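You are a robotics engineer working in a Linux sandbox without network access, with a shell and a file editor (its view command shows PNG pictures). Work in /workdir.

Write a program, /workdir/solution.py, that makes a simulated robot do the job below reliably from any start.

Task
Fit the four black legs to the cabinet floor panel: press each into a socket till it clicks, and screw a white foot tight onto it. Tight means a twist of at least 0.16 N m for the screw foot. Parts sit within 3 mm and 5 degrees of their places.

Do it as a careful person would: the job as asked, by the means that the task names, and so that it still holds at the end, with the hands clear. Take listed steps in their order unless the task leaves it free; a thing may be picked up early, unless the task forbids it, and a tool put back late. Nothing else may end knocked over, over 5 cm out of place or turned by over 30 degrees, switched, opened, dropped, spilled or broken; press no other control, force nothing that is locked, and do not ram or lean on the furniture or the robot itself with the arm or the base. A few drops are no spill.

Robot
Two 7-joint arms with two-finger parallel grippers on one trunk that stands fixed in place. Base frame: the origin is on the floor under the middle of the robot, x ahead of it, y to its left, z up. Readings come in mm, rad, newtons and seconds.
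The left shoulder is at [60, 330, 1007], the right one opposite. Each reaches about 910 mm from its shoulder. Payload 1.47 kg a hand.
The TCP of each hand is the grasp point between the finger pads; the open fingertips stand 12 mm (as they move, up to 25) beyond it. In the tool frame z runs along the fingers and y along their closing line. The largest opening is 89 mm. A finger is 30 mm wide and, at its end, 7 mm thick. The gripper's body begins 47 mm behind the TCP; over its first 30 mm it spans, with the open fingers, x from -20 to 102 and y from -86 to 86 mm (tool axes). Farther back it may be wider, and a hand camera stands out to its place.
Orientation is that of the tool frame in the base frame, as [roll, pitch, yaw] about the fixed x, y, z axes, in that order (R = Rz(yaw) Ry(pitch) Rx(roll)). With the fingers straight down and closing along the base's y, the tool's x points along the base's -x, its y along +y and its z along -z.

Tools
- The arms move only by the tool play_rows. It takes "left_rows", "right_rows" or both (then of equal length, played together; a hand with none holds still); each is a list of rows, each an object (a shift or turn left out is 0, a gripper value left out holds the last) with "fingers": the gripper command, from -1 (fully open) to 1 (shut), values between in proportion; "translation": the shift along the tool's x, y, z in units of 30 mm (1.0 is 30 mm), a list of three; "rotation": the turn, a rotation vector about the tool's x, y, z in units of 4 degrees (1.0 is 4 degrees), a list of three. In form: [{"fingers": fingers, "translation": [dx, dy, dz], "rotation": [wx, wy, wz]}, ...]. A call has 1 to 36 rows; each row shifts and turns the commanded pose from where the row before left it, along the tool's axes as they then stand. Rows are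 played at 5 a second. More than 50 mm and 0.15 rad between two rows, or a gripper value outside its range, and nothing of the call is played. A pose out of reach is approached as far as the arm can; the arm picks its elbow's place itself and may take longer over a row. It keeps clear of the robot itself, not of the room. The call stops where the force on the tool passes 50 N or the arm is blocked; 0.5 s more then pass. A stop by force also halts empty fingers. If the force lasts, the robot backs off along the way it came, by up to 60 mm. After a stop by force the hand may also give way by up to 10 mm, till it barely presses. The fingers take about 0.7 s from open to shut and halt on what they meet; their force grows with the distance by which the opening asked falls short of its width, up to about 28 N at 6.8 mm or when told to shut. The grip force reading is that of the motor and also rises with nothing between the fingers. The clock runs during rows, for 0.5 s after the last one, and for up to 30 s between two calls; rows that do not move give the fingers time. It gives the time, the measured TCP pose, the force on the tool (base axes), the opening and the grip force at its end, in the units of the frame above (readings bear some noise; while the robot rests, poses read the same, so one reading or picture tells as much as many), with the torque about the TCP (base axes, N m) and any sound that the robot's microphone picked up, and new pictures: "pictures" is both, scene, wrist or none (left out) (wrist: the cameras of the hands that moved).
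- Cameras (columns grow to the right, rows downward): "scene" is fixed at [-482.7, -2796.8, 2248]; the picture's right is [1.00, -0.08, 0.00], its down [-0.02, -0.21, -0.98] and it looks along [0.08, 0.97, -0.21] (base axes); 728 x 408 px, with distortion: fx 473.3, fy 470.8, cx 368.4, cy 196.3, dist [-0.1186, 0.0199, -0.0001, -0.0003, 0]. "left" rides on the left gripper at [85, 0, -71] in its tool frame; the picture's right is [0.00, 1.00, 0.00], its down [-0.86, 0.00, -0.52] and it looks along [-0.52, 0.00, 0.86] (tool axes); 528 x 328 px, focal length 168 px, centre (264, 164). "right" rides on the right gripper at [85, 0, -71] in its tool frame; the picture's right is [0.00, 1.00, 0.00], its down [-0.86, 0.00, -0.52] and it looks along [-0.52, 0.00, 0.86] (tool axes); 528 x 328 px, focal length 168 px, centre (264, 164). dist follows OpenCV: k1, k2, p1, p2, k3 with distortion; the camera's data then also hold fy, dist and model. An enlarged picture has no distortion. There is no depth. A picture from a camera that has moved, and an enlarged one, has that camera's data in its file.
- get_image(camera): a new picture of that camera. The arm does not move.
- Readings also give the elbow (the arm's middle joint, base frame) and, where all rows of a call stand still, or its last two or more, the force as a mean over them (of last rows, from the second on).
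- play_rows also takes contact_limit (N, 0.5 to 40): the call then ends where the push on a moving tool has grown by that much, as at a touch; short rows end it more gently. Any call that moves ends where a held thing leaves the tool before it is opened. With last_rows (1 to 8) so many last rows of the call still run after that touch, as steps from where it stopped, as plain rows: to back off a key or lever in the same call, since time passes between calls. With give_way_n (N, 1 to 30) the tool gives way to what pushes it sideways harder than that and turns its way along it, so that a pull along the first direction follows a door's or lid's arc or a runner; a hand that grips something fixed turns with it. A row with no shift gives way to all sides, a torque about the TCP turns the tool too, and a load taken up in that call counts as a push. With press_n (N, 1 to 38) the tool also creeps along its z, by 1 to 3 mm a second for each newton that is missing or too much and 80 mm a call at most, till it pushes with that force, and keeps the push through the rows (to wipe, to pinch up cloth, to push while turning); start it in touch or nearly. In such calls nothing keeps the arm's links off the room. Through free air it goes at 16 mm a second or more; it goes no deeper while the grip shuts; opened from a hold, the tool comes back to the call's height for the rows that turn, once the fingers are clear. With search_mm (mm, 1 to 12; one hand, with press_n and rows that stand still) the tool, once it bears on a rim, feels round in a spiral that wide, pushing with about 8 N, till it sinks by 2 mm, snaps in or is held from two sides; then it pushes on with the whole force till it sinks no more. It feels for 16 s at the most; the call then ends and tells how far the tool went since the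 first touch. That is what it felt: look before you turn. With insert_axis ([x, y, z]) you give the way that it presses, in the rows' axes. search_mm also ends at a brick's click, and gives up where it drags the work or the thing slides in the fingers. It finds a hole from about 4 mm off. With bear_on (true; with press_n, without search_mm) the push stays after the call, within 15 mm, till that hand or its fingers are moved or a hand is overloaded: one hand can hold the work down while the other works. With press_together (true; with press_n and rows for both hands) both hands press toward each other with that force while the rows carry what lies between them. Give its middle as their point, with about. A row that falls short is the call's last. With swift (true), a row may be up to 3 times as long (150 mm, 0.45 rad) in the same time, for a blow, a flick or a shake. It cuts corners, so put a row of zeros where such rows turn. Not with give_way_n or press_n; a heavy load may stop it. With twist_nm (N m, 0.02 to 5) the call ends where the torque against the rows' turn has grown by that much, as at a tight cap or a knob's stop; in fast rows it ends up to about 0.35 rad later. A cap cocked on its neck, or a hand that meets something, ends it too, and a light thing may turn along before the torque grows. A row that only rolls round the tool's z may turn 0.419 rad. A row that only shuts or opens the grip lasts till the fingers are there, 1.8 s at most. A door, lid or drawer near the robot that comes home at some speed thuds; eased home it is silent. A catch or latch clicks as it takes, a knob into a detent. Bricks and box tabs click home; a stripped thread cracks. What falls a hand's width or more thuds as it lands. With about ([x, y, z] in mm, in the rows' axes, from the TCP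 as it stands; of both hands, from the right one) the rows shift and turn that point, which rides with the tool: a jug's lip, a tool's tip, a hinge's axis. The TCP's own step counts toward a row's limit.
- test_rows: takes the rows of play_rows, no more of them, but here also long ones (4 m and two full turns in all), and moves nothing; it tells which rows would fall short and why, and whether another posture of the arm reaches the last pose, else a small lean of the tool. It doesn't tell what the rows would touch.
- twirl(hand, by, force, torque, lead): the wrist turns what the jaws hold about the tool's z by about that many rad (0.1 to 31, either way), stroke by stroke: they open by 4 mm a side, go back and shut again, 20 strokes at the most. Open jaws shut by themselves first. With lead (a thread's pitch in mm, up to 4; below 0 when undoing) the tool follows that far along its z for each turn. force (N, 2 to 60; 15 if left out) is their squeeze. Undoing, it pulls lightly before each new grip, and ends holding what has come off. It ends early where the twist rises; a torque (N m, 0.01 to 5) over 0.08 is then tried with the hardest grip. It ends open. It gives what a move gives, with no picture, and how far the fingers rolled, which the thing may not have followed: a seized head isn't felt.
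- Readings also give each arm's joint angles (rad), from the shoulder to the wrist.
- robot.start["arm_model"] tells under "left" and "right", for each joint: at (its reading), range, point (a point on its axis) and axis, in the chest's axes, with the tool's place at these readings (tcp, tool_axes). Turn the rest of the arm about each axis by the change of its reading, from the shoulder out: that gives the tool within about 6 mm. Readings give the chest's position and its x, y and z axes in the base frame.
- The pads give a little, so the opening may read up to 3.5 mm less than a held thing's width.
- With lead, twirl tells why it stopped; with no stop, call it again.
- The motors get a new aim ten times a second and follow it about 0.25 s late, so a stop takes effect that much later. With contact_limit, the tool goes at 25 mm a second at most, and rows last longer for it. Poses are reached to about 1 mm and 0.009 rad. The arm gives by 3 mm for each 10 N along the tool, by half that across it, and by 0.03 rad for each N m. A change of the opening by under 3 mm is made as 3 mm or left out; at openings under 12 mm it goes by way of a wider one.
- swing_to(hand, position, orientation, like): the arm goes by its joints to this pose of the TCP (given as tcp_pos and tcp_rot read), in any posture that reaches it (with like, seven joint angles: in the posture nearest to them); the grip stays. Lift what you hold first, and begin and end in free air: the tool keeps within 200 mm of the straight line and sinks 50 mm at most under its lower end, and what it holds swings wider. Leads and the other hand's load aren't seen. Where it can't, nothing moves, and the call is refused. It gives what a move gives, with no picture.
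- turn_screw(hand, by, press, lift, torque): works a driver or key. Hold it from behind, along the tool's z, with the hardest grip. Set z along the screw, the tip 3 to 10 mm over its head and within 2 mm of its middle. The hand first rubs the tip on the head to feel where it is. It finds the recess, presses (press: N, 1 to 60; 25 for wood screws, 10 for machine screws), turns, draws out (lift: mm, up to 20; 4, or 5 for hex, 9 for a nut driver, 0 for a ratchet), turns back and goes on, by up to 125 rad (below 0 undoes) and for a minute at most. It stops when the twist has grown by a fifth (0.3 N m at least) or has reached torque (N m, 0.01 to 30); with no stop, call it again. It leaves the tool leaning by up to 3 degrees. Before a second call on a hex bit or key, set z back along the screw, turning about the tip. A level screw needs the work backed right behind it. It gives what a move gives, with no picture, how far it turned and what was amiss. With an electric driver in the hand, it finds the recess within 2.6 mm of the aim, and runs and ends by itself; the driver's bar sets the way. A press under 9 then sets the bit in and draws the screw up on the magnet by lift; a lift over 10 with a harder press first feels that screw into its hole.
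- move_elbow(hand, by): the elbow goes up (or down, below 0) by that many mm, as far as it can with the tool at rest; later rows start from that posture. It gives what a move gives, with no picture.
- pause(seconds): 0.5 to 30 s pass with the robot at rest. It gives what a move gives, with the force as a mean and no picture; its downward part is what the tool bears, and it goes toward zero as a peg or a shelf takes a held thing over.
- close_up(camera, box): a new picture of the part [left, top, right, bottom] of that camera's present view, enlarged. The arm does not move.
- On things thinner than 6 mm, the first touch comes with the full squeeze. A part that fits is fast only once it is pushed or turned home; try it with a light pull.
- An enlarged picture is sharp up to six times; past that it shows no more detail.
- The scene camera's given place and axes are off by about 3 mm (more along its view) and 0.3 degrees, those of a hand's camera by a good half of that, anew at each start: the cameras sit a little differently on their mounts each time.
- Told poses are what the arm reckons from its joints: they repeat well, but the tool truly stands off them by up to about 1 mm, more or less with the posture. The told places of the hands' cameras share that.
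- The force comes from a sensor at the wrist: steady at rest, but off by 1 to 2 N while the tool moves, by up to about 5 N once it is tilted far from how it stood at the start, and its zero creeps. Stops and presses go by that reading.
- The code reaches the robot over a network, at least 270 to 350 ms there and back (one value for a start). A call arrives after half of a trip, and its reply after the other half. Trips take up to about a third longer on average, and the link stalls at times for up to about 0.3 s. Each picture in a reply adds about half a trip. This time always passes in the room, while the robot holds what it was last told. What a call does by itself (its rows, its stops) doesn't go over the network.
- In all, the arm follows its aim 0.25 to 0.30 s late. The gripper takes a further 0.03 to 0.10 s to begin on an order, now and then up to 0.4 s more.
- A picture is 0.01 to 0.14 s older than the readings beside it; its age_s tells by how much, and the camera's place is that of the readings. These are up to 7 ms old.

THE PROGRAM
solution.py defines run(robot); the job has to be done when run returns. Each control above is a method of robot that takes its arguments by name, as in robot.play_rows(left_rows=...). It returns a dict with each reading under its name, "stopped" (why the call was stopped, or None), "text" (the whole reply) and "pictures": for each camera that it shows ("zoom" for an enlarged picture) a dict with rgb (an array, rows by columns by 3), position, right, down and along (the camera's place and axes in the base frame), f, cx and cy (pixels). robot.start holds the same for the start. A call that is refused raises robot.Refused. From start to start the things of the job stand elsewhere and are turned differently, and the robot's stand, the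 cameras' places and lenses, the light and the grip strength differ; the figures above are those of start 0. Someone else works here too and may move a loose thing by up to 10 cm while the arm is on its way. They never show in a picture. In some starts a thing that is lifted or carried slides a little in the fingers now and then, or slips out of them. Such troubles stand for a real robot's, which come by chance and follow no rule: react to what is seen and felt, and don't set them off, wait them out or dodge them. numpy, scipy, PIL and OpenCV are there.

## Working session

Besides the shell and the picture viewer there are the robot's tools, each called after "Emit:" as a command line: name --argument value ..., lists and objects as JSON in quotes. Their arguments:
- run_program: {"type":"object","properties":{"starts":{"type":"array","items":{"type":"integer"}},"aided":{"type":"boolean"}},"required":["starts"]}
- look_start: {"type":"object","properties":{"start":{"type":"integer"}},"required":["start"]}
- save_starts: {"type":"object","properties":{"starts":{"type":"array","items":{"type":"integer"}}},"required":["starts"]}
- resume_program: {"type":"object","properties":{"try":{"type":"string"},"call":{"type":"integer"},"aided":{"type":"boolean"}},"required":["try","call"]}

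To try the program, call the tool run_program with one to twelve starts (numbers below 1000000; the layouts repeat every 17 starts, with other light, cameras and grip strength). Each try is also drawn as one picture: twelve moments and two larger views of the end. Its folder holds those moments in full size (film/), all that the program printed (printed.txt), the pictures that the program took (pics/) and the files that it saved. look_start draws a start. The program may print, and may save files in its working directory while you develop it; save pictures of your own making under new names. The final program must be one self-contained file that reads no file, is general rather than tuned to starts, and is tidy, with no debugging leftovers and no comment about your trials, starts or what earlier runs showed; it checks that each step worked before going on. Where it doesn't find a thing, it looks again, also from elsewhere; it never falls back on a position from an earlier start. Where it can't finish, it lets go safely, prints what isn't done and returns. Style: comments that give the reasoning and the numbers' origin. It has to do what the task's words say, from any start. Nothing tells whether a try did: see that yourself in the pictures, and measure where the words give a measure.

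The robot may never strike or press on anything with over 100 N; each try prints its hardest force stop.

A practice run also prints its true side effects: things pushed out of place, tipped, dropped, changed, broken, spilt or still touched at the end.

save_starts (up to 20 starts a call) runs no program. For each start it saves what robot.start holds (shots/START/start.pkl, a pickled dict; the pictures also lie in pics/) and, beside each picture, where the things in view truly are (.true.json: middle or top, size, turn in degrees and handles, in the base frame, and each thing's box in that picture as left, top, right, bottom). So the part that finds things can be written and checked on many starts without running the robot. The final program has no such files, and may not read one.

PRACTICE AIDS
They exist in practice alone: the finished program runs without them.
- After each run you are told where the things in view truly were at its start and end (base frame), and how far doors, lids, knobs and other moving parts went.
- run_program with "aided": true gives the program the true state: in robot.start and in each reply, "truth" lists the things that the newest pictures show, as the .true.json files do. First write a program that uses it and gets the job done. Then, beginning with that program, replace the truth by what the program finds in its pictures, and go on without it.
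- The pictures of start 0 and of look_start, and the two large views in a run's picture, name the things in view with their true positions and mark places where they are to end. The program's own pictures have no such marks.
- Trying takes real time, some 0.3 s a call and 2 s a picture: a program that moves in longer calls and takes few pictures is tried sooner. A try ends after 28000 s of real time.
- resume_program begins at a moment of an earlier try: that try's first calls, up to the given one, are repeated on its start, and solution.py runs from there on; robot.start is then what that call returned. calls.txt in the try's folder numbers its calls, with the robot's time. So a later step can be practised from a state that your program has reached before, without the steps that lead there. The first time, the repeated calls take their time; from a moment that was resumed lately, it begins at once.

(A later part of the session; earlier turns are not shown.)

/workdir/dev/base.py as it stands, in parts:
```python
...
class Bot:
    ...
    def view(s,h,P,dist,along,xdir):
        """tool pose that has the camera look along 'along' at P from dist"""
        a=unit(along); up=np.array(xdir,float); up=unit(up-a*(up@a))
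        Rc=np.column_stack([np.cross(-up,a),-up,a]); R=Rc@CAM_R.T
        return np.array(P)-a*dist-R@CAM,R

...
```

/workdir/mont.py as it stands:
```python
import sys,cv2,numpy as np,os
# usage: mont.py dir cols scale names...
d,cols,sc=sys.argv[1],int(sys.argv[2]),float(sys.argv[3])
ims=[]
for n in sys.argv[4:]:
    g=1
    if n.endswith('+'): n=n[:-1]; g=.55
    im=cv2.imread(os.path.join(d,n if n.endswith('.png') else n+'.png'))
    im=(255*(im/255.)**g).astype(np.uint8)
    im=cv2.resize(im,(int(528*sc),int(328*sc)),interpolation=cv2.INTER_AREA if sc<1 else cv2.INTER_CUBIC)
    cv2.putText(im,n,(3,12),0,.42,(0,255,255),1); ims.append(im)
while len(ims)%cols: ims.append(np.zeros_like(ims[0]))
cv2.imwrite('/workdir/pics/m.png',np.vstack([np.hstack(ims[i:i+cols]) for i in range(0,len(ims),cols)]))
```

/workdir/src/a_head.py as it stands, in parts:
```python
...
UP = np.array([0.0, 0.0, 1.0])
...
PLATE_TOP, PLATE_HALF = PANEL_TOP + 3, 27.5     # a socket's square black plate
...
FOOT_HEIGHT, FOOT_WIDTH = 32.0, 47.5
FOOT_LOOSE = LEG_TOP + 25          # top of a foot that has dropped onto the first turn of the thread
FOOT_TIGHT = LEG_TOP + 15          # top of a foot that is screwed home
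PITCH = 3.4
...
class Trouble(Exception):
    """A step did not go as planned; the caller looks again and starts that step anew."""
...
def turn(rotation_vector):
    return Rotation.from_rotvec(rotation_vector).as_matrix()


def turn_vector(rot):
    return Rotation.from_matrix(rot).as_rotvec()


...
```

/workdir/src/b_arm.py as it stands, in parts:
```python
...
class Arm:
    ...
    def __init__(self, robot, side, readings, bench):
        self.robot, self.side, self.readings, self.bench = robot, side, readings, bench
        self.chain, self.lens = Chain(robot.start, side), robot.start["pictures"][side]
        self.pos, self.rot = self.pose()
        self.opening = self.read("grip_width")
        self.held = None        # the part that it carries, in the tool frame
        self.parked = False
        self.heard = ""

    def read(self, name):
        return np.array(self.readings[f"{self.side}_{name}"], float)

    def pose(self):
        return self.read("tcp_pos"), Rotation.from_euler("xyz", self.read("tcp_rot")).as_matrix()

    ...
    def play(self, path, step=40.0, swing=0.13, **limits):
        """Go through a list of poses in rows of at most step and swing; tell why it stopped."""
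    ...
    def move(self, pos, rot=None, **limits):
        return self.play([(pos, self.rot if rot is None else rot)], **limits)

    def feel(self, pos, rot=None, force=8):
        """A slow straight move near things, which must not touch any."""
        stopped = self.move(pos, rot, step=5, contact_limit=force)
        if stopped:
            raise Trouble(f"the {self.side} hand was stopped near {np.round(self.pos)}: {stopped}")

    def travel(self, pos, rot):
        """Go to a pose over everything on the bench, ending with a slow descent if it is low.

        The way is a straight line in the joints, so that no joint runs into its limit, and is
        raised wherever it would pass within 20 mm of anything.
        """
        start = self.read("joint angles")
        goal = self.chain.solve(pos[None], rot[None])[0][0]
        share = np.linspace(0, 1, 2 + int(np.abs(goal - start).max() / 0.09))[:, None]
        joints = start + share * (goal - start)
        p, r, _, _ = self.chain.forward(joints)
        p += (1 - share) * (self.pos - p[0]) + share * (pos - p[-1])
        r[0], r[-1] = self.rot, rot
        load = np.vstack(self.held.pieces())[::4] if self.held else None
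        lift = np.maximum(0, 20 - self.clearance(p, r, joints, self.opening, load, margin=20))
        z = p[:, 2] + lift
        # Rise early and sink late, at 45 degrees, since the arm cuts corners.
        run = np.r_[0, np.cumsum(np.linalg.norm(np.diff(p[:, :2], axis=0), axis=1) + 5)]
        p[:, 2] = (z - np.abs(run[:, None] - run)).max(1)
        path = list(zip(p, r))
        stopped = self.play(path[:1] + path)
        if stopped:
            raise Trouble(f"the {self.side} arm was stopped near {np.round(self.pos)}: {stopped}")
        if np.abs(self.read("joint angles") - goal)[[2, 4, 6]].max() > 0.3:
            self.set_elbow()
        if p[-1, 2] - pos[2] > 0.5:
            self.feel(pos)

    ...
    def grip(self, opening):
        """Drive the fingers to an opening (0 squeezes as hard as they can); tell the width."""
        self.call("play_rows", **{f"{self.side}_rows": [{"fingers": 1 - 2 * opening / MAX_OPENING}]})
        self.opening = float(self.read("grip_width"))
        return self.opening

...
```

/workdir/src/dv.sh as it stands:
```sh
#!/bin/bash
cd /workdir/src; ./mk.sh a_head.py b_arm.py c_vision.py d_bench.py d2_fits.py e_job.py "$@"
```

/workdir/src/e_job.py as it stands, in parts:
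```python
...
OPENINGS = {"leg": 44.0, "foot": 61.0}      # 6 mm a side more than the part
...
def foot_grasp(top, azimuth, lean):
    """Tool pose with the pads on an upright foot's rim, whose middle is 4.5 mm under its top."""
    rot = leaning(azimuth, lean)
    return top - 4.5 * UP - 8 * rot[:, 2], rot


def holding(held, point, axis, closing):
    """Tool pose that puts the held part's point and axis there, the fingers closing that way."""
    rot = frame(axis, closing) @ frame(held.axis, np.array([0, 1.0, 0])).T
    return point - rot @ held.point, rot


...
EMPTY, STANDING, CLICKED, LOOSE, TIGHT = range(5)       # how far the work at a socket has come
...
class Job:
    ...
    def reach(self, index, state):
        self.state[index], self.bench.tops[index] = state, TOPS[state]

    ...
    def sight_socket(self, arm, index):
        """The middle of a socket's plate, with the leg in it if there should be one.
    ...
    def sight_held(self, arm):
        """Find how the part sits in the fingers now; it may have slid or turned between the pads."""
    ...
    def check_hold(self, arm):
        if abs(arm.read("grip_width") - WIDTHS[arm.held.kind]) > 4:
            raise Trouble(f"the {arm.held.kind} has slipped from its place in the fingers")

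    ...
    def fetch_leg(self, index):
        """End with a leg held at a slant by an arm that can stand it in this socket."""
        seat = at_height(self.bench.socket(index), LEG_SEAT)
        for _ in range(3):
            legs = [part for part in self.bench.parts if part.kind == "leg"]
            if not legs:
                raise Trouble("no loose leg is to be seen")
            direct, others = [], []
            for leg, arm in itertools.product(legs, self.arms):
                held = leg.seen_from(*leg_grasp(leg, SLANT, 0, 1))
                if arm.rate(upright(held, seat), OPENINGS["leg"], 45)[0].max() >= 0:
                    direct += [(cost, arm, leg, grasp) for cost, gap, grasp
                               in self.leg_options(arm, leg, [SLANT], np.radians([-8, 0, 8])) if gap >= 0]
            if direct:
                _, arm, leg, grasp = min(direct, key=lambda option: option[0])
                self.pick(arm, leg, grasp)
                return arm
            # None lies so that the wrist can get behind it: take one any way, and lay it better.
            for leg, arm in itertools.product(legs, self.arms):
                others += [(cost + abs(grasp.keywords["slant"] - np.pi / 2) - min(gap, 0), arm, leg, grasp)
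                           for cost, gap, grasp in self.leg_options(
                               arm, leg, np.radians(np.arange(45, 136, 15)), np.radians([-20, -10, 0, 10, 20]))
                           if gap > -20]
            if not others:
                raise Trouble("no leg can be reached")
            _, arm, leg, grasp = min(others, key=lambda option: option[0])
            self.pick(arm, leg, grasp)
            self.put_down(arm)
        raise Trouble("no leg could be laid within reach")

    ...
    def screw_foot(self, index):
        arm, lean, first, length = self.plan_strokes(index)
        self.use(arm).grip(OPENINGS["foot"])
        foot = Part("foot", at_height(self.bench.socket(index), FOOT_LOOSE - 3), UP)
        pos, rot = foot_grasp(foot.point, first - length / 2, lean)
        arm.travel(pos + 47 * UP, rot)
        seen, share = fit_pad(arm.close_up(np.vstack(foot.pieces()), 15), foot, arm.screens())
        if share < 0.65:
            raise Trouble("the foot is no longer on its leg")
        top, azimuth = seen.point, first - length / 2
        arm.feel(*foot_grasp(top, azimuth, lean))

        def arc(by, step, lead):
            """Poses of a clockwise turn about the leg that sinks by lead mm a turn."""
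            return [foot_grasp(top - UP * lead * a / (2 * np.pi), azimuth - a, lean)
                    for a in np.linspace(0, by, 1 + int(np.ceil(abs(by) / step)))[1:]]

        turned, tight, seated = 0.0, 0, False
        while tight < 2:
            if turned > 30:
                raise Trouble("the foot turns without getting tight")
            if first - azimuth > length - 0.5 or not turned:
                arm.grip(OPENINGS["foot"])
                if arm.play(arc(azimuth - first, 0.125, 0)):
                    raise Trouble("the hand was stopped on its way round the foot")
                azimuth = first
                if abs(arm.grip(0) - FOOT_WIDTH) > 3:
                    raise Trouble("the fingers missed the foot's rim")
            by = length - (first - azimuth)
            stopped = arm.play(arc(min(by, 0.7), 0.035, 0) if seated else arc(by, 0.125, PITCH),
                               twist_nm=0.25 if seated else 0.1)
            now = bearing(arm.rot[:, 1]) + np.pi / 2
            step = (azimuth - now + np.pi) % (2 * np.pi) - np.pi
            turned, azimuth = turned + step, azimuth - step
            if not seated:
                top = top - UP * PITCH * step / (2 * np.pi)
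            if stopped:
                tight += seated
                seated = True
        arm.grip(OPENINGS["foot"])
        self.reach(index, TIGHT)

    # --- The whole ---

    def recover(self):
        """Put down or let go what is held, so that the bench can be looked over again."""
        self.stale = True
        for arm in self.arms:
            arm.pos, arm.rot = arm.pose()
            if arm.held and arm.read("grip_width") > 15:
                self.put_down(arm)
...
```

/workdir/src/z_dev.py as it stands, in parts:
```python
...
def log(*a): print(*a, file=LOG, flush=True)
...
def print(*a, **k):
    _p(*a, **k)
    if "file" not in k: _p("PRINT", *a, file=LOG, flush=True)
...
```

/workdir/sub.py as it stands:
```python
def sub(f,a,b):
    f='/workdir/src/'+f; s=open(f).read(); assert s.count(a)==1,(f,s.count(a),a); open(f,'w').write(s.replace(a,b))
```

View /workdir/runs/018_start1/film.png

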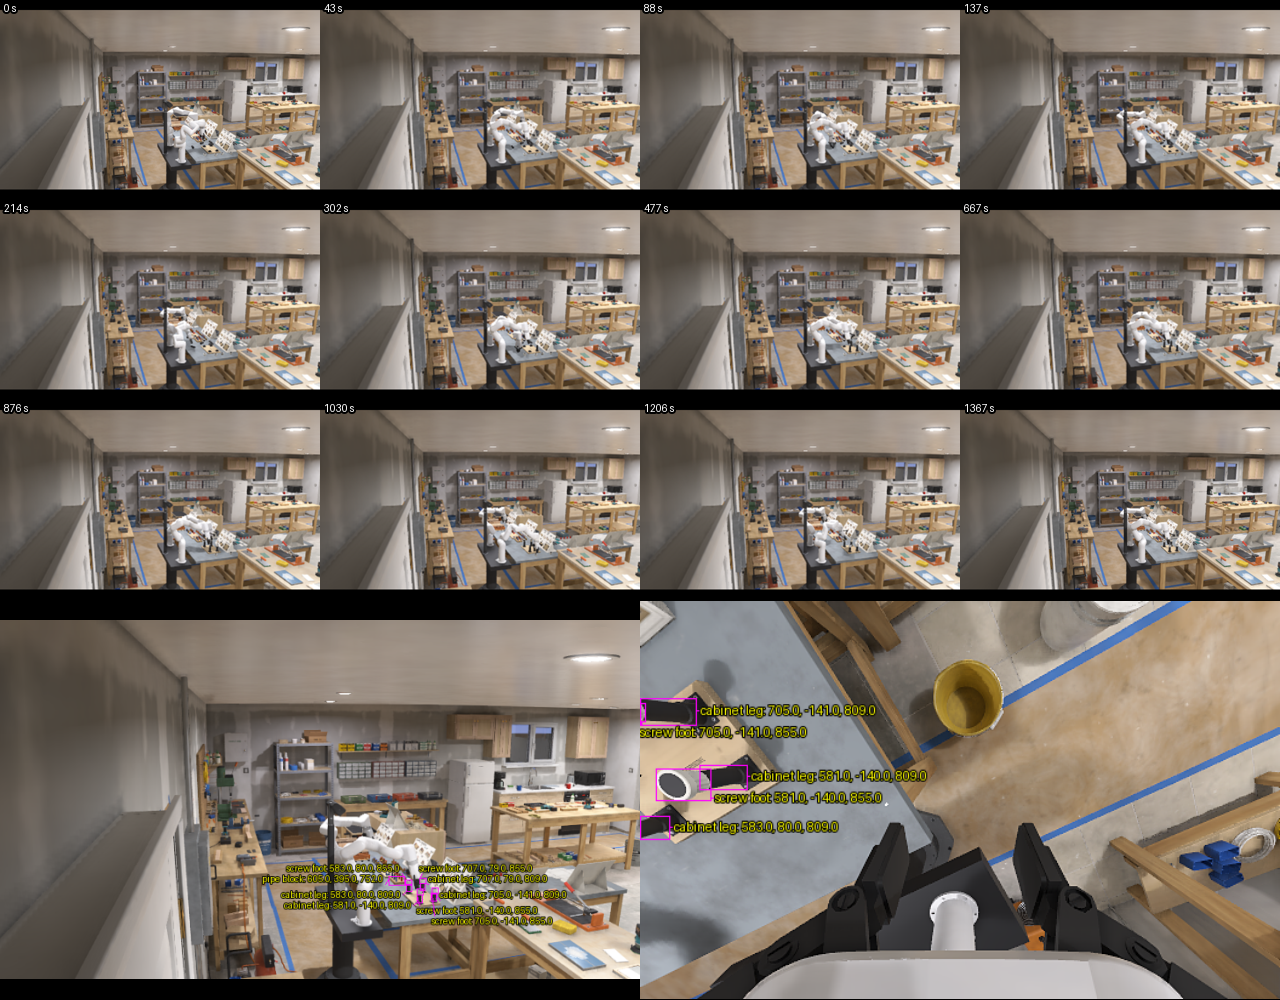

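```bash
cd /workdir; cat > lg.py <<'E'
import sys,re
# usage: lg.py run from to [regex keep] ; compact view
d,a,b=sys.argv[1],int(sys.argv[2]),int(sys.argv[3]); keep=sys.argv[4] if len(sys.argv)>4 else None
import glob
d=sorted(glob.glob(f'/workdir/runs/{d}*'))[-1]
n=0
for l in open(d+'/log.txt'):
    m=re.match(r' *(\d+) t',l)
    if m: n=int(m.group(1))
    if not a<=n<=b: continue
    if keep:
        if not re.search(keep,l): continue
    elif re.search(r'truth:|text:|survey|inspect_leg|park|set_elbow|close_up',l) : continue
    l=re.sub(r' +',' ',l.strip()); l=re.sub(r' q\[.*?\]','',l).replace("{'contact_limit': ","{c").replace("{'twist_nm': ","{tw").replace('[ ','[').replace(' ]',']').replace('stopped in row','row')
    l=re.sub(r'\w+/(\w+/\w+)',r'\1',l); l=re.sub(r' \((left|right) hand\)','',l)
    l=re.sub(r'(STOP\[.{32}).*?\]',r'\1]',l)
    print(l[:400] if keep else l[:190])
E
python3 lg.py 018 110 128; echo; python3 lg.py 018 128 600 'PRINT|HEARD|sight_held|sight_socket change|set_on \d' | grep -v close_up
```

```text
110 t263 r press_leg 1 p[717.3 -139.5 884.2] lean16 az20 F[-1. 0.3 12.6] Tz-0.01 w0.0
111 t264 r press_leg 1 p[718.4 -139.6 883.7] lean16 az20 F[-0.7 0.5 15.3] Tz0.01 w0.0
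112 t265 r press_leg 1 p[719.1 -139.2 883.7] lean16 az20 F[-0.6 0.3 17.8] Tz0.00 w0.0
113 t266 r press_leg 1 p[718.8 -138.7 883.7] lean16 az20 F[-1.4 -0.2 19.7] Tz-0.02 w0.0
114 t267 r press_leg 1 p[718.8 -138.7 883.7] lean16 az20 F[-3.1 -0.1 23.1] Tz-0.04 w0.0
115 t268 r press_leg 1 p[718.8 -138.7 883.7] lean16 az20 F[-2.4 0.2 24.7] Tz-0.02 w0.0
116 t269 r press_leg 1 p[718.8 -138.6 883.6] lean16 az20 F[-4.5 -0.8 28.4] Tz-0.03 w0.0
117 t270 r press_leg 1 p[718.7 -138.5 883.6] lean17 az20 F[-4.1 -1.1 30.3] Tz-0.04 w0.0
118 t271 r press_leg 1 p[718.5 -138.4 883.7] lean17 az20 F[-2.6 -0.3 32.8] Tz-0.05 w0.0
119 t272 r press_leg 1 p[716. -140.1 883.2] lean16 az20 F[-10.2 -3.7 37.1] Tz-0.03 w0.0 HEARD[snap]
120 t275 r press_leg 7 p[715.4 -140.6 909.3] lean15 az20 F[0.2 0.2 -0.1] Tz0.00 w0.0
122 t283 l pick/grip 1 p[380.3 519.4 1080.4] lean14 az28 F[0.5 0.4 -0.1] Tz0.00 w43.6
123 t289 l pick/travel 26 p[740.6 154.9 823.4] lean12 az1 F[0.3 0.1 -0.2] Tz-0.01 w43.6
fit#23 sight/fit_lying_leg change[-0.77, -0.7, 0.48, 0.0] share 0.72 mid[732.5 156. 756.6]
125 t290 l fetch_leg/pick 1 p[740.1 154.5 813.2] lean12 az1 F[0.1 0.2 -0.1] Tz-0.01 w43.6
126 t293 l pick/feel 9 {c8} p[739.8 154.4 767.9] lean12 az1 F[0.3 0. -0.2] Tz-0.01 w43.6
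127 t295 l pick/grip 1 p[739.8 154.4 767.8] lean12 az1 F[0.4 0.3 0.] Tz-0.02 w31.7
128 t296 l fetch_leg/pick 2 p[739.6 154.1 793.1] lean12 az1 F[0.2 0. -0.5] Tz-0.01 w31.7

fit#25 set_on/sight_held change[-1.26, -2.35, -1.24, 0.02] share 0.80 mid[706.6 77.6 823.8]
fit#26 set_on/sight_socket change[-3.04, -1.64, 0.62, -0.0] share 0.98 mid[705.4 75.2 769.]
147 t343 l stand_leg/set_on 10 {c10} p[710.5 88.7 828.5] lean46 az80 F[-0.4 2.1 3.7] Tz0.05 w31.7
fit#27 press_leg/sight_socket change[1.82, 2.42, 0.94, 0.0] share 0.98 mid[707.3 77.6 796.9]
165 t370 l press_leg 1 p[715.3 74.5 883.8] lean16 az-20 F[-7. 2.6 30.] Tz-0.02 w0.0 HEARD[snap]
fit#30 set_on/sight_held change[0.02, 0.11, -1.66, 0.02] share 0.94 mid[580.4 -141.1 822.9]
fit#31 set_on/sight_socket change[2.32, -2.16, -0.47, 0.0] share 1.00 mid[582.5 -144.9 767.9]
193 t442 r stand_leg/set_on 10 {c10} p[584.7 -131.6 827.5] lean46 az80 F[1.7 2.8 1.4] Tz-0.12 w32.0
fit#32 press_leg/sight_socket change[0.7, 0.95, 0.96, 0.0] share 0.98 mid[583.2 -144. 797.]
207 t463 r press_leg 1 p[590.1 -137.6 882.8] lean16 az40 F[-6.2 -1.7 25.2] Tz-0.02 w0.0 HEARD[snap]
fit#35 set_on/sight_held change[-3.11, -0.47, 0.19, 0.03] share 0.91 mid[584.9 79.4 823.]
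fit#36 set_on/sight_socket change[0.15, 0.79, 1.09, -0.0] share 1.00 mid[584.2 77.8 769.5]
234 t530 l stand_leg/set_on 10 {c10} p[583.5 61.1 842.9] lean47 az-90 F[0.1 0.4 -0.8] Tz0.00 w31.7 STOP[row 6: the force on the tool cha]
235 t531 l stand_leg/set_on 2 p[583.4 61.5 864.5] lean47 az-90 F[0.4 0.3 -1.] Tz0.02 w31.7
fit#37 set_on/sight_held change[0.4, -0.1, 0.05, 0.0] share 0.91 mid[583.9 78.1 822.1]
fit#38 set_on/sight_socket change[0.11, 0.09, 0.82, 0.0] share 0.99 mid[584.3 77.9 769.2]
239 t536 l stand_leg/set_on 10 {c10} p[583.9 61.5 843.1] lean47 az-90 F[0.2 0.2 -0.3] Tz0.03 w31.7 STOP[row 6: the force on the tool cha]
240 t537 l stand_leg/set_on 2 p[583. 62.1 863.9] lean47 az-90 F[0.4 0.9 -1.2] Tz0.04 w31.7
fit#39 set_on/sight_held change[-0.52, -0.58, -0.96, 0.0] share 0.91 mid[584. 78.2 822.5]
fit#40 set_on/sight_socket change[-0.09, -0.02, 1.06, 0.0] share 0.94 mid[584.2 77.9 769.4]
244 t542 l stand_leg/set_on 10 {c10} p[582.9 61.7 842.9] lean47 az-90 F[0.5 0.5 -0.5] Tz0.04 w31.7 STOP[row 6: the force on the tool cha]
245 t543 l stand_leg/set_on 2 p[582.4 62.3 864.1] lean47 az270 F[0.4 0.5 -1.1] Tz0.02 w31.7
PRINT Socket 4: the leg does not go into its place.
fit#44 set_on/sight_held change[-0.72, -0.34, -1.05, 0.0] share 0.93 mid[581.6 77. 822.8]
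fit#45 set_on/sight_socket change[3.18, 1.18, 0.95, -0.01] share 1.00 mid[584.2 77.7 769.3]
288 t646 l stand_leg/set_on 10 {c10} p[584.3 63.8 845.1] lean45 az-90 F[0.6 0.5 -0.2] Tz0.07 w31.3 STOP[row 6: the force on the tool cha]
289 t647 l stand_leg/set_on 2 p[583.8 63.2 866.4] lean45 az-90 F[0.5 0.2 -0.9] Tz0.03 w31.3
fit#46 set_on/sight_held change[-1.04, -0.07, 1.78, 0.03] share 0.91 mid[584.2 78.6 822.1]
fit#47 set_on/sight_socket change[-0.01, 0.09, 0.89, -0.0] share 1.00 mid[584.2 77.8 769.3]
293 t652 l stand_leg/set_on 10 {c10} p[583.9 60.4 844.3] lean47 az-90 F[0.2 0.2 -0.3] Tz0.03 w31.3 STOP[row 7: the force on the tool cha]
294 t653 l stand_leg/set_on 2 p[583. 61.8 866.2] lean47 az270 F[0.6 0.6 -1.] Tz0.04 w31.3
fit#48 set_on/sight_held change[-0.13, -0.11, -0.08, 0.0] share 0.89 mid[583.8 78.6 822.6]
fit#49 set_on/sight_socket change[-0.17, -1.41, 1.23, 0.0] share 0.82 mid[584. 76.4 769.6]
298 t659 l stand_leg/set_on 10 {c10} p[583.6 59.3 830.6] lean47 az270 F[0.2 -1.5 3.4] Tz0.07 w31.3
fit#50 press_leg/sight_socket change[-1.05, 1.45, 1.05, 0.0] share 1.00 mid[583. 77.8 797.1]
313 t683 l press_leg 1 p[592. 74. 883.8] lean16 az-21 F[-5.9 3.5 27.8] Tz0.00 w0.0 HEARD[snap]
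fit#52 set_on/sight_held change[0.27, -0.73, -0.01, -0.0] share 1.00 mid[707.4 -143.5 908.6]
fit#53 set_on/sight_socket change[-0.93, -0.8, 0.91, -0.0] share 0.99 mid[706.9 -144.6 796.9]
329 t717 r seat_foot/set_on 6 {c6} p[705.9 -145.9 883.7] lean0 az20 F[-0.2 -0.5 2.9] Tz0.03 w47.2
fit#56 set_on/sight_held change[1.25, -1.98, 0.13, 0.0] share 1.00 mid[709. 77.2 909.6]
fit#57 set_on/sight_socket change[0.63, 0.46, 1.37, -0.01] share 0.99 mid[708.7 76.8 797.4]
383 t879 l seat_foot/set_on 6 {c6} p[705.4 75.4 884.4] lean10 az-20 F[-2.7 0.5 0.6] Tz0.03 w47.5
fit#60 set_on/sight_held change[0.76, 0.07, -0.7, -0.01] share 1.00 mid[578.2 -141.2 913.]
fit#61 set_on/sight_socket change[3.79, 0.02, 0.86, 0.01] share 0.95 mid[583.9 -142.6 796.9]
436 t1043 r seat_foot/set_on 6 {c6} p[582. -142.7 889.] lean1 az21 F[3. -1.6 0.5] Tz0.02 w47.2
fit#64 set_on/sight_held change[-0.5, 0.0, -0.44, -0.0] share 1.00 mid[585.2 78.1 910.8]
fit#65 set_on/sight_socket change[0.5, -1.5, 2.4, -0.01] share 1.00 mid[585.7 76.9 798.4]
493 t1211 r seat_foot/set_on 6 {c6} p[583.1 76.8 889.] lean30 az-0 F[-1.2 -1.6 6.] Tz0.03 w47.5
PRINT states [4, 4, 4, 4]
```

```bash
cd /workdir; python3 lg.py 018 228 299 'truth|set_on' | grep -v close_up | cut -c1-260 | sed -n '1,8p;30,50p'; python3 mont.py runs/018_start1 3 1 fit020 fit021 fit022 fit035 fit036 fit049 fit052 fit053 fit065
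```

```text
229 t523 l set_on/travel 36 p[576.4 49.6 877.1] lean45 az-85 F[0.5 0. -0.4] Tz0.03 w31.7
230 t524 l set_on/travel 2 p[584.4 63.9 865.6] lean45 az-90 F[0.5 0.4 -0.7] Tz0.03 w31.7
truth: leg [584.0, 77.0, 847.0] y-99.0 t1; leg [707.0, -146.0, 809.0] y137.0 t0; leg [583.0, -146.0, 809.0] y58.0 t0; leg [707.0, 74.0, 809.0] y94.0 t0; foot [463.0, -225.0, 756.0] y16.0 t0; foot [621.0, -277.0, 756.0] y41.0 t0; foot [877.0, -282.0, 756.0] y53
fit#35 set_on/sight_held change[-3.11, -0.47, 0.19, 0.03] share 0.91 mid[584.9 79.4 823.]
truth: leg [584.0, 77.0, 847.0] y-99.0 t1; leg [707.0, -146.0, 809.0] y137.0 t0; leg [583.0, -146.0, 809.0] y58.0 t0; leg [707.0, 74.0, 809.0] y94.0 t0; foot [463.0, -225.0, 756.0] y16.0 t0; foot [621.0, -277.0, 756.0] y41.0 t0; foot [877.0, -282.0, 756.0] y53
fit#36 set_on/sight_socket change[0.15, 0.79, 1.09, -0.0] share 1.00 mid[584.2 77.8 769.5]
233 t527 l set_on/feel 4 {c8} p[583.4 61.2 846.5] lean47 az270 F[0.4 0.5 -0.6] Tz0.02 w31.7
234 t530 l stand_leg/set_on 10 {c10} p[583.5 61.1 842.9] lean47 az-90 F[0.1 0.4 -0.8] Tz0.00 w31.7 STOP[row 6: the force on the tool cha]
truth: leg [581.0, 76.0, 846.0] y-101.0 t1; leg [707.0, -146.0, 809.0] y137.0 t0; leg [583.0, -146.0, 809.0] y58.0 t0; leg [707.0, 74.0, 809.0] y94.0 t0; foot [463.0, -225.0, 756.0] y16.0 t0; foot [621.0, -277.0, 756.0] y41.0 t0; foot [877.0, -282.0, 756.0] y5
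fit#45 set_on/sight_socket change[3.18, 1.18, 0.95, -0.01] share 1.00 mid[584.2 77.7 769.3]
287 t644 l set_on/feel 4 {c8} p[584.1 64.1 848.7] lean45 az-90 F[0.6 0.4 -1.2] Tz0.05 w31.3
288 t646 l stand_leg/set_on 10 {c10} p[584.3 63.8 845.1] lean45 az-90 F[0.6 0.5 -0.2] Tz0.07 w31.3 STOP[row 6: the force on the tool cha]
289 t647 l stand_leg/set_on 2 p[583.8 63.2 866.4] lean45 az-90 F[0.5 0.2 -0.9] Tz0.03 w31.3
truth: leg [583.0, 77.0, 846.0] y-101.0 t1; leg [707.0, -146.0, 809.0] y137.0 t0; leg [583.0, -146.0, 809.0] y58.0 t0; leg [707.0, 74.0, 809.0] y94.0 t0; foot [463.0, -225.0, 756.0] y16.0 t0; foot [621.0, -277.0, 756.0] y41.0 t0; foot [877.0, -282.0, 756.0] y5
fit#46 set_on/sight_held change[-1.04, -0.07, 1.78, 0.03] share 0.91 mid[584.2 78.6 822.1]
truth: leg [583.0, 77.0, 846.0] y-101.0 t1; leg [707.0, -146.0, 809.0] y137.0 t0; leg [583.0, -146.0, 809.0] y58.0 t0; leg [707.0, 74.0, 809.0] y94.0 t0; foot [463.0, -225.0, 756.0] y16.0 t0; foot [621.0, -277.0, 756.0] y41.0 t0; foot [877.0, -282.0, 756.0] y5
fit#47 set_on/sight_socket change[-0.01, 0.09, 0.89, -0.0] share 1.00 mid[584.2 77.8 769.3]
292 t650 l set_on/feel 4 {c8} p[583.8 60.7 848.4] lean47 az-90 F[0.2 0. -0.9] Tz0.00 w31.3
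293 t652 l stand_leg/set_on 10 {c10} p[583.9 60.4 844.3] lean47 az-90 F[0.2 0.2 -0.3] Tz0.03 w31.3 STOP[row 7: the force on the tool cha]
294 t653 l stand_leg/set_on 2 p[583. 61.8 866.2] lean47 az270 F[0.6 0.6 -1.] Tz0.04 w31.3
truth: leg [583.0, 76.0, 847.0] y-101.0 t2; leg [707.0, -146.0, 809.0] y137.0 t0; leg [583.0, -146.0, 809.0] y58.0 t0; leg [707.0, 74.0, 809.0] y94.0 t0; foot [463.0, -225.0, 756.0] y16.0 t0; foot [621.0, -277.0, 756.0] y41.0 t0; foot [877.0, -282.0, 756.0] y5
fit#48 set_on/sight_held change[-0.13, -0.11, -0.08, 0.0] share 0.89 mid[583.8 78.6 822.6]
truth: leg [583.0, 76.0, 847.0] y-101.0 t2; leg [707.0, -146.0, 809.0] y137.0 t0; leg [583.0, -146.0, 809.0] y58.0 t0; leg [707.0, 74.0, 809.0] y94.0 t0; foot [463.0, -225.0, 756.0] y16.0 t0; foot [621.0, -277.0, 756.0] y41.0 t0; foot [877.0, -282.0, 756.0] y5
fit#49 set_on/sight_socket change[-0.17, -1.41, 1.23, 0.0] share 0.82 mid[584. 76.4 769.6]
297 t656 l set_on/feel 4 {c8} p[582.9 59.7 847.8] lean47 az270 F[0.8 0.3 -1.1] Tz0.09 w31.3
298 t659 l stand_leg/set_on 10 {c10} p[583.6 59.3 830.6] lean47 az270 F[0.2 -1.5 3.4] Tz0.07 w31.3
```

View /workdir/pics/m.png

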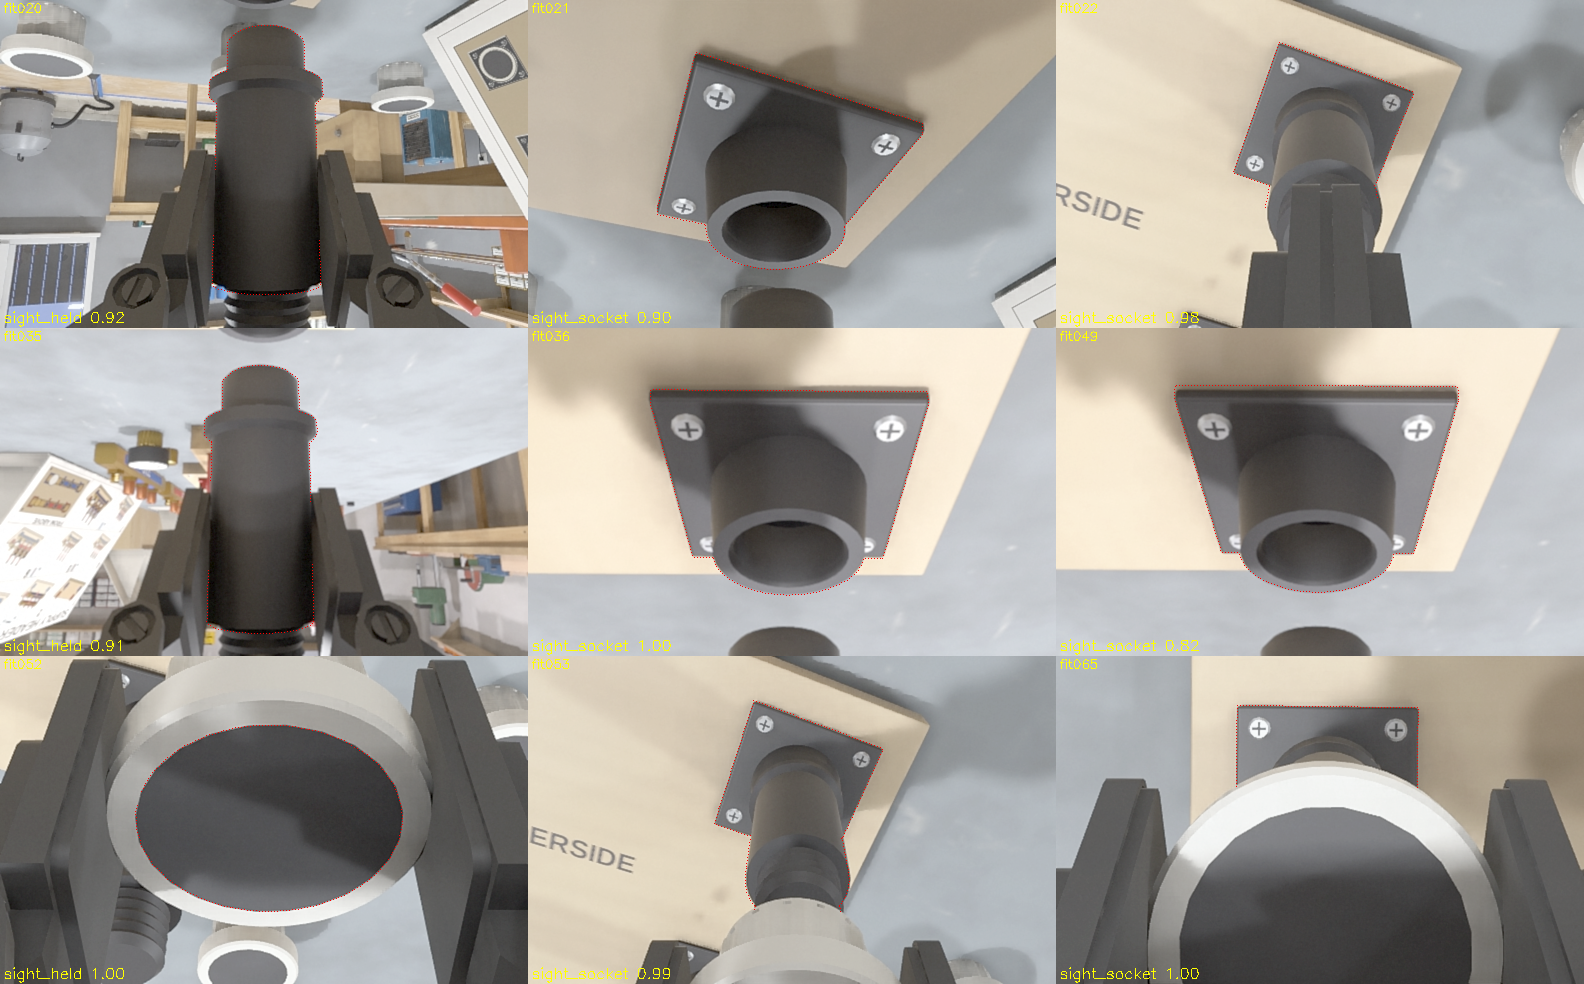

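```bash
cd /workdir; python3 lg.py 018 326 372 | cut -c1-150; python3 lg.py 018 329 540 'truth' | cut -c1-330 | sed 's/truth://; s/; foot \[[0-9.]*, [-0-9.]*, 756.0\] y[-0-9.]* t0//g' | awk 'NR%4==1' | cut -c1-300
```

```text
fit#52 set_on/sight_held change[0.27, -0.73, -0.01, -0.0] share 1.00 mid[707.4 -143.5 908.6]
fit#53 set_on/sight_socket change[-0.93, -0.8, 0.91, -0.0] share 0.99 mid[706.9 -144.6 796.9]
328 t715 r set_on/feel 4 {c8} p[705.2 -145.8 893.4] lean0 az20 F[0.1 0.1 0.4] Tz0.02 w47.2
329 t717 r seat_foot/set_on 6 {c6} p[705.9 -145.9 883.7] lean0 az20 F[-0.2 -0.5 2.9] Tz0.03 w47.2
330 t719 r release/grip 1 p[705.7 -145.6 881.6] lean0 az20 F[0.4 0.2 0.5] Tz0.02 w63.7
331 t720 r screw_foot/grip 1 p[705.7 -145.6 881.7] lean0 az20 F[0.3 0.1 0.4] Tz0.01 w60.8
332 t722 r screw_foot/travel 6 p[706.4 -144.7 926.4] lean1 az16 F[0.1 0.3 0.4] Tz0.03 w60.8
fit#54 screw_foot/fit_pad change[-0.24, -0.81, 2.93] share 1.00 mid[706.7 -145.4 880.9]
334 t726 r screw_foot/feel 9 {c8} p[706.1 -145.7 882.] lean0 az16 F[0.2 0.2 0.3] Tz0.02 w60.8
335 t727 r screw_foot/grip 1 p[706. -145.5 882.5] lean0 az16 F[0.3 0.3 0.4] Tz0.02 w60.8
336 t730 r screw_foot 10 p[705.4 -145.7 882.7] lean0 az86 F[0.4 0.2 0.4] Tz0.02 w60.8
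337 t732 r screw_foot/grip 1 p[705.5 -145.6 883.] lean0 az86 F[0.5 0.3 0.5] Tz0.01 w46.8
338 t739 r screw_foot 20 {tw0.1} p[705.7 -145.8 881.9] lean0 az-54 F[0.3 0.1 2.9] Tz0.05 w46.8
339 t740 r screw_foot/grip 1 p[705.7 -146.1 880.8] lean0 az-54 F[0.3 0.2 0.5] Tz0.02 w60.5
340 t745 r screw_foot 20 p[705.6 -145.3 881.2] lean0 az86 F[0.4 0.5 0.7] Tz0.02 w60.5
341 t747 r screw_foot/grip 1 p[705.7 -146. 881.] lean0 az86 F[-1. -0.4 0.4] Tz0.01 w47.5
342 t755 r screw_foot 20 {tw0.1} p[705.4 -145.7 879.4] lean0 az-54 F[0.1 0. 3.9] Tz0.05 w47.5
343 t756 r screw_foot/grip 1 p[706.3 -145.8 878.2] lean0 az-54 F[0.3 0. 0.6] Tz0.01 w60.8
344 t761 r screw_foot 20 p[705.7 -146. 879.1] lean0 az86 F[0.5 0. 0.3] Tz0.01 w60.8
345 t763 r screw_foot/grip 1 p[705.5 -145.8 879.1] lean0 az86 F[0.4 0. 0.4] Tz0.01 w47.5
346 t769 r screw_foot 20 {tw0.1} p[705.8 -145.9 877.6] lean0 az-54 F[-0.1 0.2 3.1] Tz0.05 w47.5
347 t771 r screw_foot/grip 1 p[705.5 -145.8 876.5] lean0 az-54 F[0.1 -0.1 0.6] Tz0.01 w61.2
348 t776 r screw_foot 20 p[706. -146. 876.3] lean0 az86 F[0. -0.1 0.5] Tz0.01 w61.2
349 t778 r screw_foot/grip 1 p[705.6 -145.9 876.6] lean0 az86 F[0. -0.2 0.6] Tz0.02 w47.5
350 t782 r screw_foot 20 {tw0.1} p[705.8 -145.6 875.3] lean0 az-54 F[0.1 0.1 2.9] Tz0.02 w47.5
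351 t784 r screw_foot/grip 1 p[705.4 -145.8 873.8] lean0 az-54 F[0.2 -0.1 0.3] Tz0.01 w60.8
352 t789 r screw_foot 20 p[705.3 -145.9 874.7] lean0 az86 F[0.3 -0.2 0.] Tz0.02 w60.8
353 t791 r screw_foot/grip 1 p[705.4 -145.6 874.9] lean0 az86 F[0.4 -0.2 0.5] Tz0.02 w47.2
354 t797 r screw_foot 20 {tw0.1} p[705.7 -146. 873.6] lean0 az-54 F[0.6 -0.1 3.1] Tz0.04 w47.2
355 t798 r screw_foot/grip 1 p[705.7 -146.3 872.5] lean0 az-54 F[0. 0.1 0.3] Tz0.02 w60.5
356 t803 r screw_foot 20 p[705.8 -146.2 872.9] lean0 az86 F[0.1 -0.1 0.7] Tz0.01 w60.5
357 t805 r screw_foot/grip 1 p[705.7 -146.1 872.9] lean0 az86 F[0.2 -0.1 0.4] Tz0.02 w47.2
358 t810 r screw_foot 20 {tw0.1} p[705.8 -145.9 871.5] lean0 az-54 F[0.3 0.3 3.2] Tz0.04 w47.2
359 t811 r screw_foot/grip 1 p[706.3 -146.7 870.6] lean0 az-54 F[0. -0.3 0.6] Tz0.02 w60.8
360 t816 r screw_foot 20 p[705.5 -145.7 870.3] lean0 az86 F[-0.1 0.2 0.3] Tz0.02 w60.8
361 t818 r screw_foot/grip 1 p[705.7 -146.2 870.8] lean0 az86 F[-0.2 -0.1 0.4] Tz0.02 w47.5
362 t823 r screw_foot 20 {tw0.1} p[705.5 -146. 869.4] lean0 az-54 F[0.4 -0.1 3.] Tz0.03 w47.5
363 t825 r screw_foot/grip 1 p[705.7 -145.8 868.1] lean0 az-54 F[0.1 0.1 0.5] Tz0.02 w60.8
364 t830 r screw_foot 20 p[706.2 -145.8 867.8] lean0 az86 F[0.2 -0.2 0.5] Tz0.02 w60.8
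365 t831 r screw_foot/grip 1 p[706. -145.7 868.4] lean0 az86 F[0. -0.1 0.5] Tz0.01 w47.5
366 t836 r screw_foot 20 {tw0.1} p[706.1 -145.9 867.7] lean0 az4 F[0.1 0.1 0.6] Tz-0.07 w47.5 STOP[row 14: the torque grew by the a]
367 t839 r screw_foot 20 {tw0.25} p[707.1 -145.9 870.4] lean1 az-6 F[0.7 -0.2 -5.5] Tz-0.08 w47.5 STOP[row 7: the torque grew by the am]
368 t840 r screw_foot 20 {tw0.25} p[705.4 -146.5 869.9] lean1 az-8 F[0.5 -0.2 -5.5] Tz-0.06 w47.5 STOP[row 3: the torque grew by the am]
369 t842 r screw_foot/grip 1 p[706.4 -145.5 870.4] lean1 az-8 F[0.3 -0.2 0.5] Tz0.02 w61.2
371 t849 l pick/grip 1 p[379.8 519.2 1079.8] lean14 az29 F[0.2 0.5 0.1] Tz-0.01 w61.2
372 t858 l pick/travel 35 p[463.2 -222.1 829.1] lean10 az-50 F[0.4 0.5 0.1] Tz0.00 w61.2
 leg [583.0, 75.0, 809.0] y-102.0 t0; leg [706.0, -146.0, 809.0] y137.0 t0; leg [582.0, -145.0, 809.0] y58.0 t0; leg [707.0, 74.0, 809.0] y94.0 t0; foot [706.0, -146.0, 865.0] y-106.0 t0; panel [645.0, -36.0, 7
 leg [585.0, 74.0, 809.0] y-102.0 t0; leg [707.0, -147.0, 809.0] y132.0 t0; leg [583.0, -146.0, 809.0] y58.0 t0; leg [709.0, 73.0, 809.0] y94.0 t0; foot [709.0, 73.0, 865.0] y46.0 t0; foot [707.0, -147.0, 855.0] y-99.0 t0; panel [646.0, -36.0, 759.
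 leg [584.0, 77.0, 809.0] y-102.0 t0; leg [707.0, -144.0, 809.0] y133.0 t0; leg [583.0, -143.0, 809.0] y58.0 t0; leg [708.0, 76.0, 809.0] y75.0 t0; foot [708.0, 76.0, 855.0] y36.0 t0; foot [583.0, -143.0, 865.0] y53.0 t0; foot [707.0, -144.0, 855.0] y-99.0 t0; panel [646.0, -33.0, 759.
 leg [585.0, 77.0, 809.0] y-103.0 t0; leg [707.0, -144.0, 809.0] y132.0 t0; leg [583.0, -143.0, 809.0] y33.0 t0; leg [709.0, 76.0, 809.0] y74.0 t0; foot [709.0, 76.0, 855.0] y36.0 t0; foot [583.0, -143.0, 855.0] y37.0 t0; foot [585.0, 77.0, 865.0] y23.0 t0; foot [707.0, -144.0, 855.0] y-99.0 t0; pan
```

```bash
cd /workdir; python3 - <<'E'
from sub import sub
sub('b_arm.py','''    def feel(self, pos, rot=None, force=8):
        """A slow straight move near things, which must not touch any."""
        stopped = self.move(pos, rot, step=5, contact_limit=force)
''','''    def take_stock(self):
        """Count the next rows from the measured pose, so that no error is carried along. Only
        right while nothing pushes on the hand."""
        self.pos, self.rot = self.pose()

    def feel(self, pos, rot=None, force=8):
        """A slow straight move near things, which must not touch any."""
        rot = self.rot if rot is None else rot
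        self.take_stock()
        stopped = self.move(pos, rot, step=5, contact_limit=force)
''')
sub('b_arm.py','''        start = self.read("joint angles")
        goal''','''        self.take_stock()
        start = self.read("joint angles")
        goal''')
sub('b_arm.py','''                self.pos, self.rot = self.pose()
                return reply''','''                self.take_stock()
                return reply''')
sub('e_job.py','''        for _ in range(3):
            self.check_hold(arm)
            self.sight_held(arm)
            plate = self.sight_socket(arm, index)
            pos, rot = holding(arm.held, plate + (end - PLATE_TOP) * UP, UP, arm.rot[:, 1])
            arm.feel(pos + (start - end + 4) * UP, rot)
            arm.move(pos - UP, step=2, contact_limit=force)
            self.check_hold(arm)
            if arm.pose()[0][2] - pos[2] < (start - end) / 2:
                return
            arm.move(pos + (start - end + 22) * UP, step=15)
''','''        # The pictures are least sure of depth, so the tries spread most along the camera's view.
        for offsets in ([(0, 0), (1.3, 0), (-1.3, 0)], [(2.6, 0), (-2.6, 0), (0, 1.3), (0, -1.3)]):
            self.check_hold(arm)
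            self.sight_held(arm)
            plate = self.sight_socket(arm, index)
            pos, rot = holding(arm.held, plate + (end - PLATE_TOP) * UP, UP, arm.rot[:, 1])
            for along, across in offsets:
                aim = pos + along * np.cross(UP, rot[:, 1]) + across * rot[:, 1]
                arm.feel(aim + (start - end + 8) * UP, rot)
                arm.feel(aim + (start - end + 4) * UP, rot)
                arm.move(aim - UP, step=2, contact_limit=force)
                self.check_hold(arm)
                if arm.pose()[0][2] - pos[2] < (start - end) / 2:
                    return
                arm.move(aim + (start - end + 8) * UP)
            arm.move(pos + (start - end + 22) * UP, step=15)
''')
s=open('src/e_job.py').read()
a=s.index("        top, azimuth = seen.point, first - length / 2"); b=s.index("    # --- The whole ---")
s=s[:a]+'''        top, azimuth = seen.point, first - length / 2
        arm.feel(*foot_grasp(top, azimuth, lean))

        def swing(by, step, lead=0.0, **limits):
            """Turn the hand clockwise about the leg, sinking by lead mm a turn; tell how far it
            got and whether it was stopped."""
            pos, rot = arm.pos, arm.rot
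            angles = np.linspace(0, by, 1 + int(np.ceil(abs(by) / step)))[1:]
            stopped = arm.play([(top + turn(-a * UP) @ (pos - top) - UP * lead * a / (2 * np.pi),
                                 turn(-a * UP) @ rot) for a in angles], **limits)
            return turn_vector(rot @ arm.rot.T)[2], stopped

        turned, tight, seated, room = 0.0, 0, False, 0.0
        while tight < 2:
            if turned > 30:
                raise Trouble("the foot turns without getting tight")
            if room < 0.5:
                arm.grip(OPENINGS["foot"])
                arm.take_stock()
                sunk = UP * min(PITCH * turned / (2 * np.pi), FOOT_LOOSE - FOOT_TIGHT)
                back = np.linspace(azimuth, first, 2 + int((first - azimuth) / 0.125))[1:]
                if arm.play([foot_grasp(top - sunk, a, lean) for a in back]):
                    raise Trouble("the hand was stopped on its way round the foot")
                azimuth, room, rest = first, length, arm.read("torque")[2]
                if abs(arm.grip(0) - FOOT_WIDTH) > 3:
                    raise Trouble("the fingers missed the foot's rim")
            if seated:
                wound = max(0.0, arm.read("torque")[2] - rest)
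                step, stopped = swing(min(room, 0.7), 0.035, twist_nm=max(0.05, 0.24 - wound))
                tight += bool(stopped)
            else:
                step, seated = swing(room, 0.125, PITCH, twist_nm=0.1)
            turned, azimuth, room = turned + step, azimuth - step, room - step
        arm.grip(OPENINGS["foot"])
        self.reach(index, TIGHT)

'''+s[b:]
open('src/e_job.py','w').write(s)
E
python3 lg.py 018 366 368 'text'|cut -c1-400; python3 lg.py 018 500 540 | cut -c1-140 | tail -22
```

```text
text: right joints allow a turn about the tool's z of: [2.967, -3.491] | row 14: the torque grew by the amount asked; the commanded pose is now the measured one
text: right joints allow a turn about the tool's z of: [2.793, -3.665] | row 7: the torque grew by the amount asked; the commanded pose is now the measured one
text: right joints allow a turn about the tool's z of: [2.793, -3.84] | row 3: the torque grew by the amount asked; the commanded pose is now the measured one
518 t1292 l screw_foot 20 p[582.8 79.7 877.] lean0 az44 F[0.2 1. 0.5] Tz0.01 w60.8
519 t1294 l screw_foot/grip 1 p[582.9 79.9 877.5] lean0 az44 F[0.2 0.6 0.5] Tz0.01 w47.5
520 t1300 l screw_foot 20 {tw0.1} p[582.4 78.9 876.2] lean0 az264 F[-0.6 -1.9 2.8] Tz0.05 w47.5
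521 t1302 l screw_foot/grip 1 p[582.6 79.9 875.1] lean0 az264 F[0.1 0.8 0.4] Tz0.02 w60.8
522 t1307 l screw_foot 20 p[583.1 79.9 875.6] lean0 az44 F[-0.1 0.3 0.5] Tz0.02 w60.8
523 t1309 l screw_foot/grip 1 p[583.2 80. 875.7] lean0 az44 F[-0.1 0.8 0.3] Tz0.02 w47.5
524 t1316 l screw_foot 20 {tw0.1} p[582.5 78.3 874.1] lean0 az264 F[-0.4 -1.7 3.1] Tz0.06 w47.5
525 t1317 l screw_foot/grip 1 p[583.4 79.5 872.9] lean0 az264 F[0.2 1. 0.6] Tz0.02 w61.2
526 t1322 l screw_foot 20 p[583.2 79.6 873.4] lean0 az44 F[0.1 0.8 0.3] Tz0.02 w61.2
527 t1324 l screw_foot/grip 1 p[583.3 79.9 873.7] lean0 az44 F[0.3 0.8 0.4] Tz0.02 w47.5
528 t1330 l screw_foot 20 {tw0.1} p[582.4 78.8 872.2] lean0 az264 F[-0.3 -1.7 3.] Tz0.05 w47.5
529 t1332 l screw_foot/grip 1 p[582.8 79.8 871.1] lean0 az264 F[0.3 0.8 0.4] Tz0.02 w60.8
530 t1336 l screw_foot 20 p[582.8 79.7 871.2] lean0 az44 F[0.4 0.9 0.3] Tz0.01 w60.8
531 t1338 l screw_foot/grip 1 p[583. 79.8 872.] lean0 az44 F[-0.2 1. 2.9] Tz0.01 w46.8
532 t1342 l screw_foot 20 {tw0.1} p[583.2 78.9 871.2] lean0 az-34 F[0.7 0.2 1.8] Tz-0.06 w46.8 STOP[row 13: the torque grew by the a]
533 t1350 l screw_foot 20 {tw0.25} p[583.6 80.1 871.] lean0 az-68 F[-1.8 1.3 0.5] Tz-0.08 w46.8 STOP[row 19: the torque grew by the a]
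534 t1351 l screw_foot/grip 1 p[583.9 81.1 872.4] lean0 az-67 F[0.1 0.8 0.3] Tz0.02 w60.5
535 t1355 l screw_foot 16 p[585. 80.8 875.2] lean0 az45 F[0.5 1.1 0.5] Tz0.01 w60.5
536 t1357 l screw_foot/grip 1 p[584.6 81.5 875.6] lean0 az44 F[-0.1 1. 0.4] Tz0.02 w46.8
537 t1359 l screw_foot 20 {tw0.25} p[584.6 81.5 875.6] lean0 az41 F[-0.4 1.2 0.4] Tz-0.06 w46.8 STOP[row 3: the torque grew by the am]
538 t1360 l screw_foot/grip 1 p[584.7 81.5 875.6] lean0 az41 F[0.4 0.6 0.4] Tz0.03 w60.8
PRINT states [4, 4, 4, 4]
```

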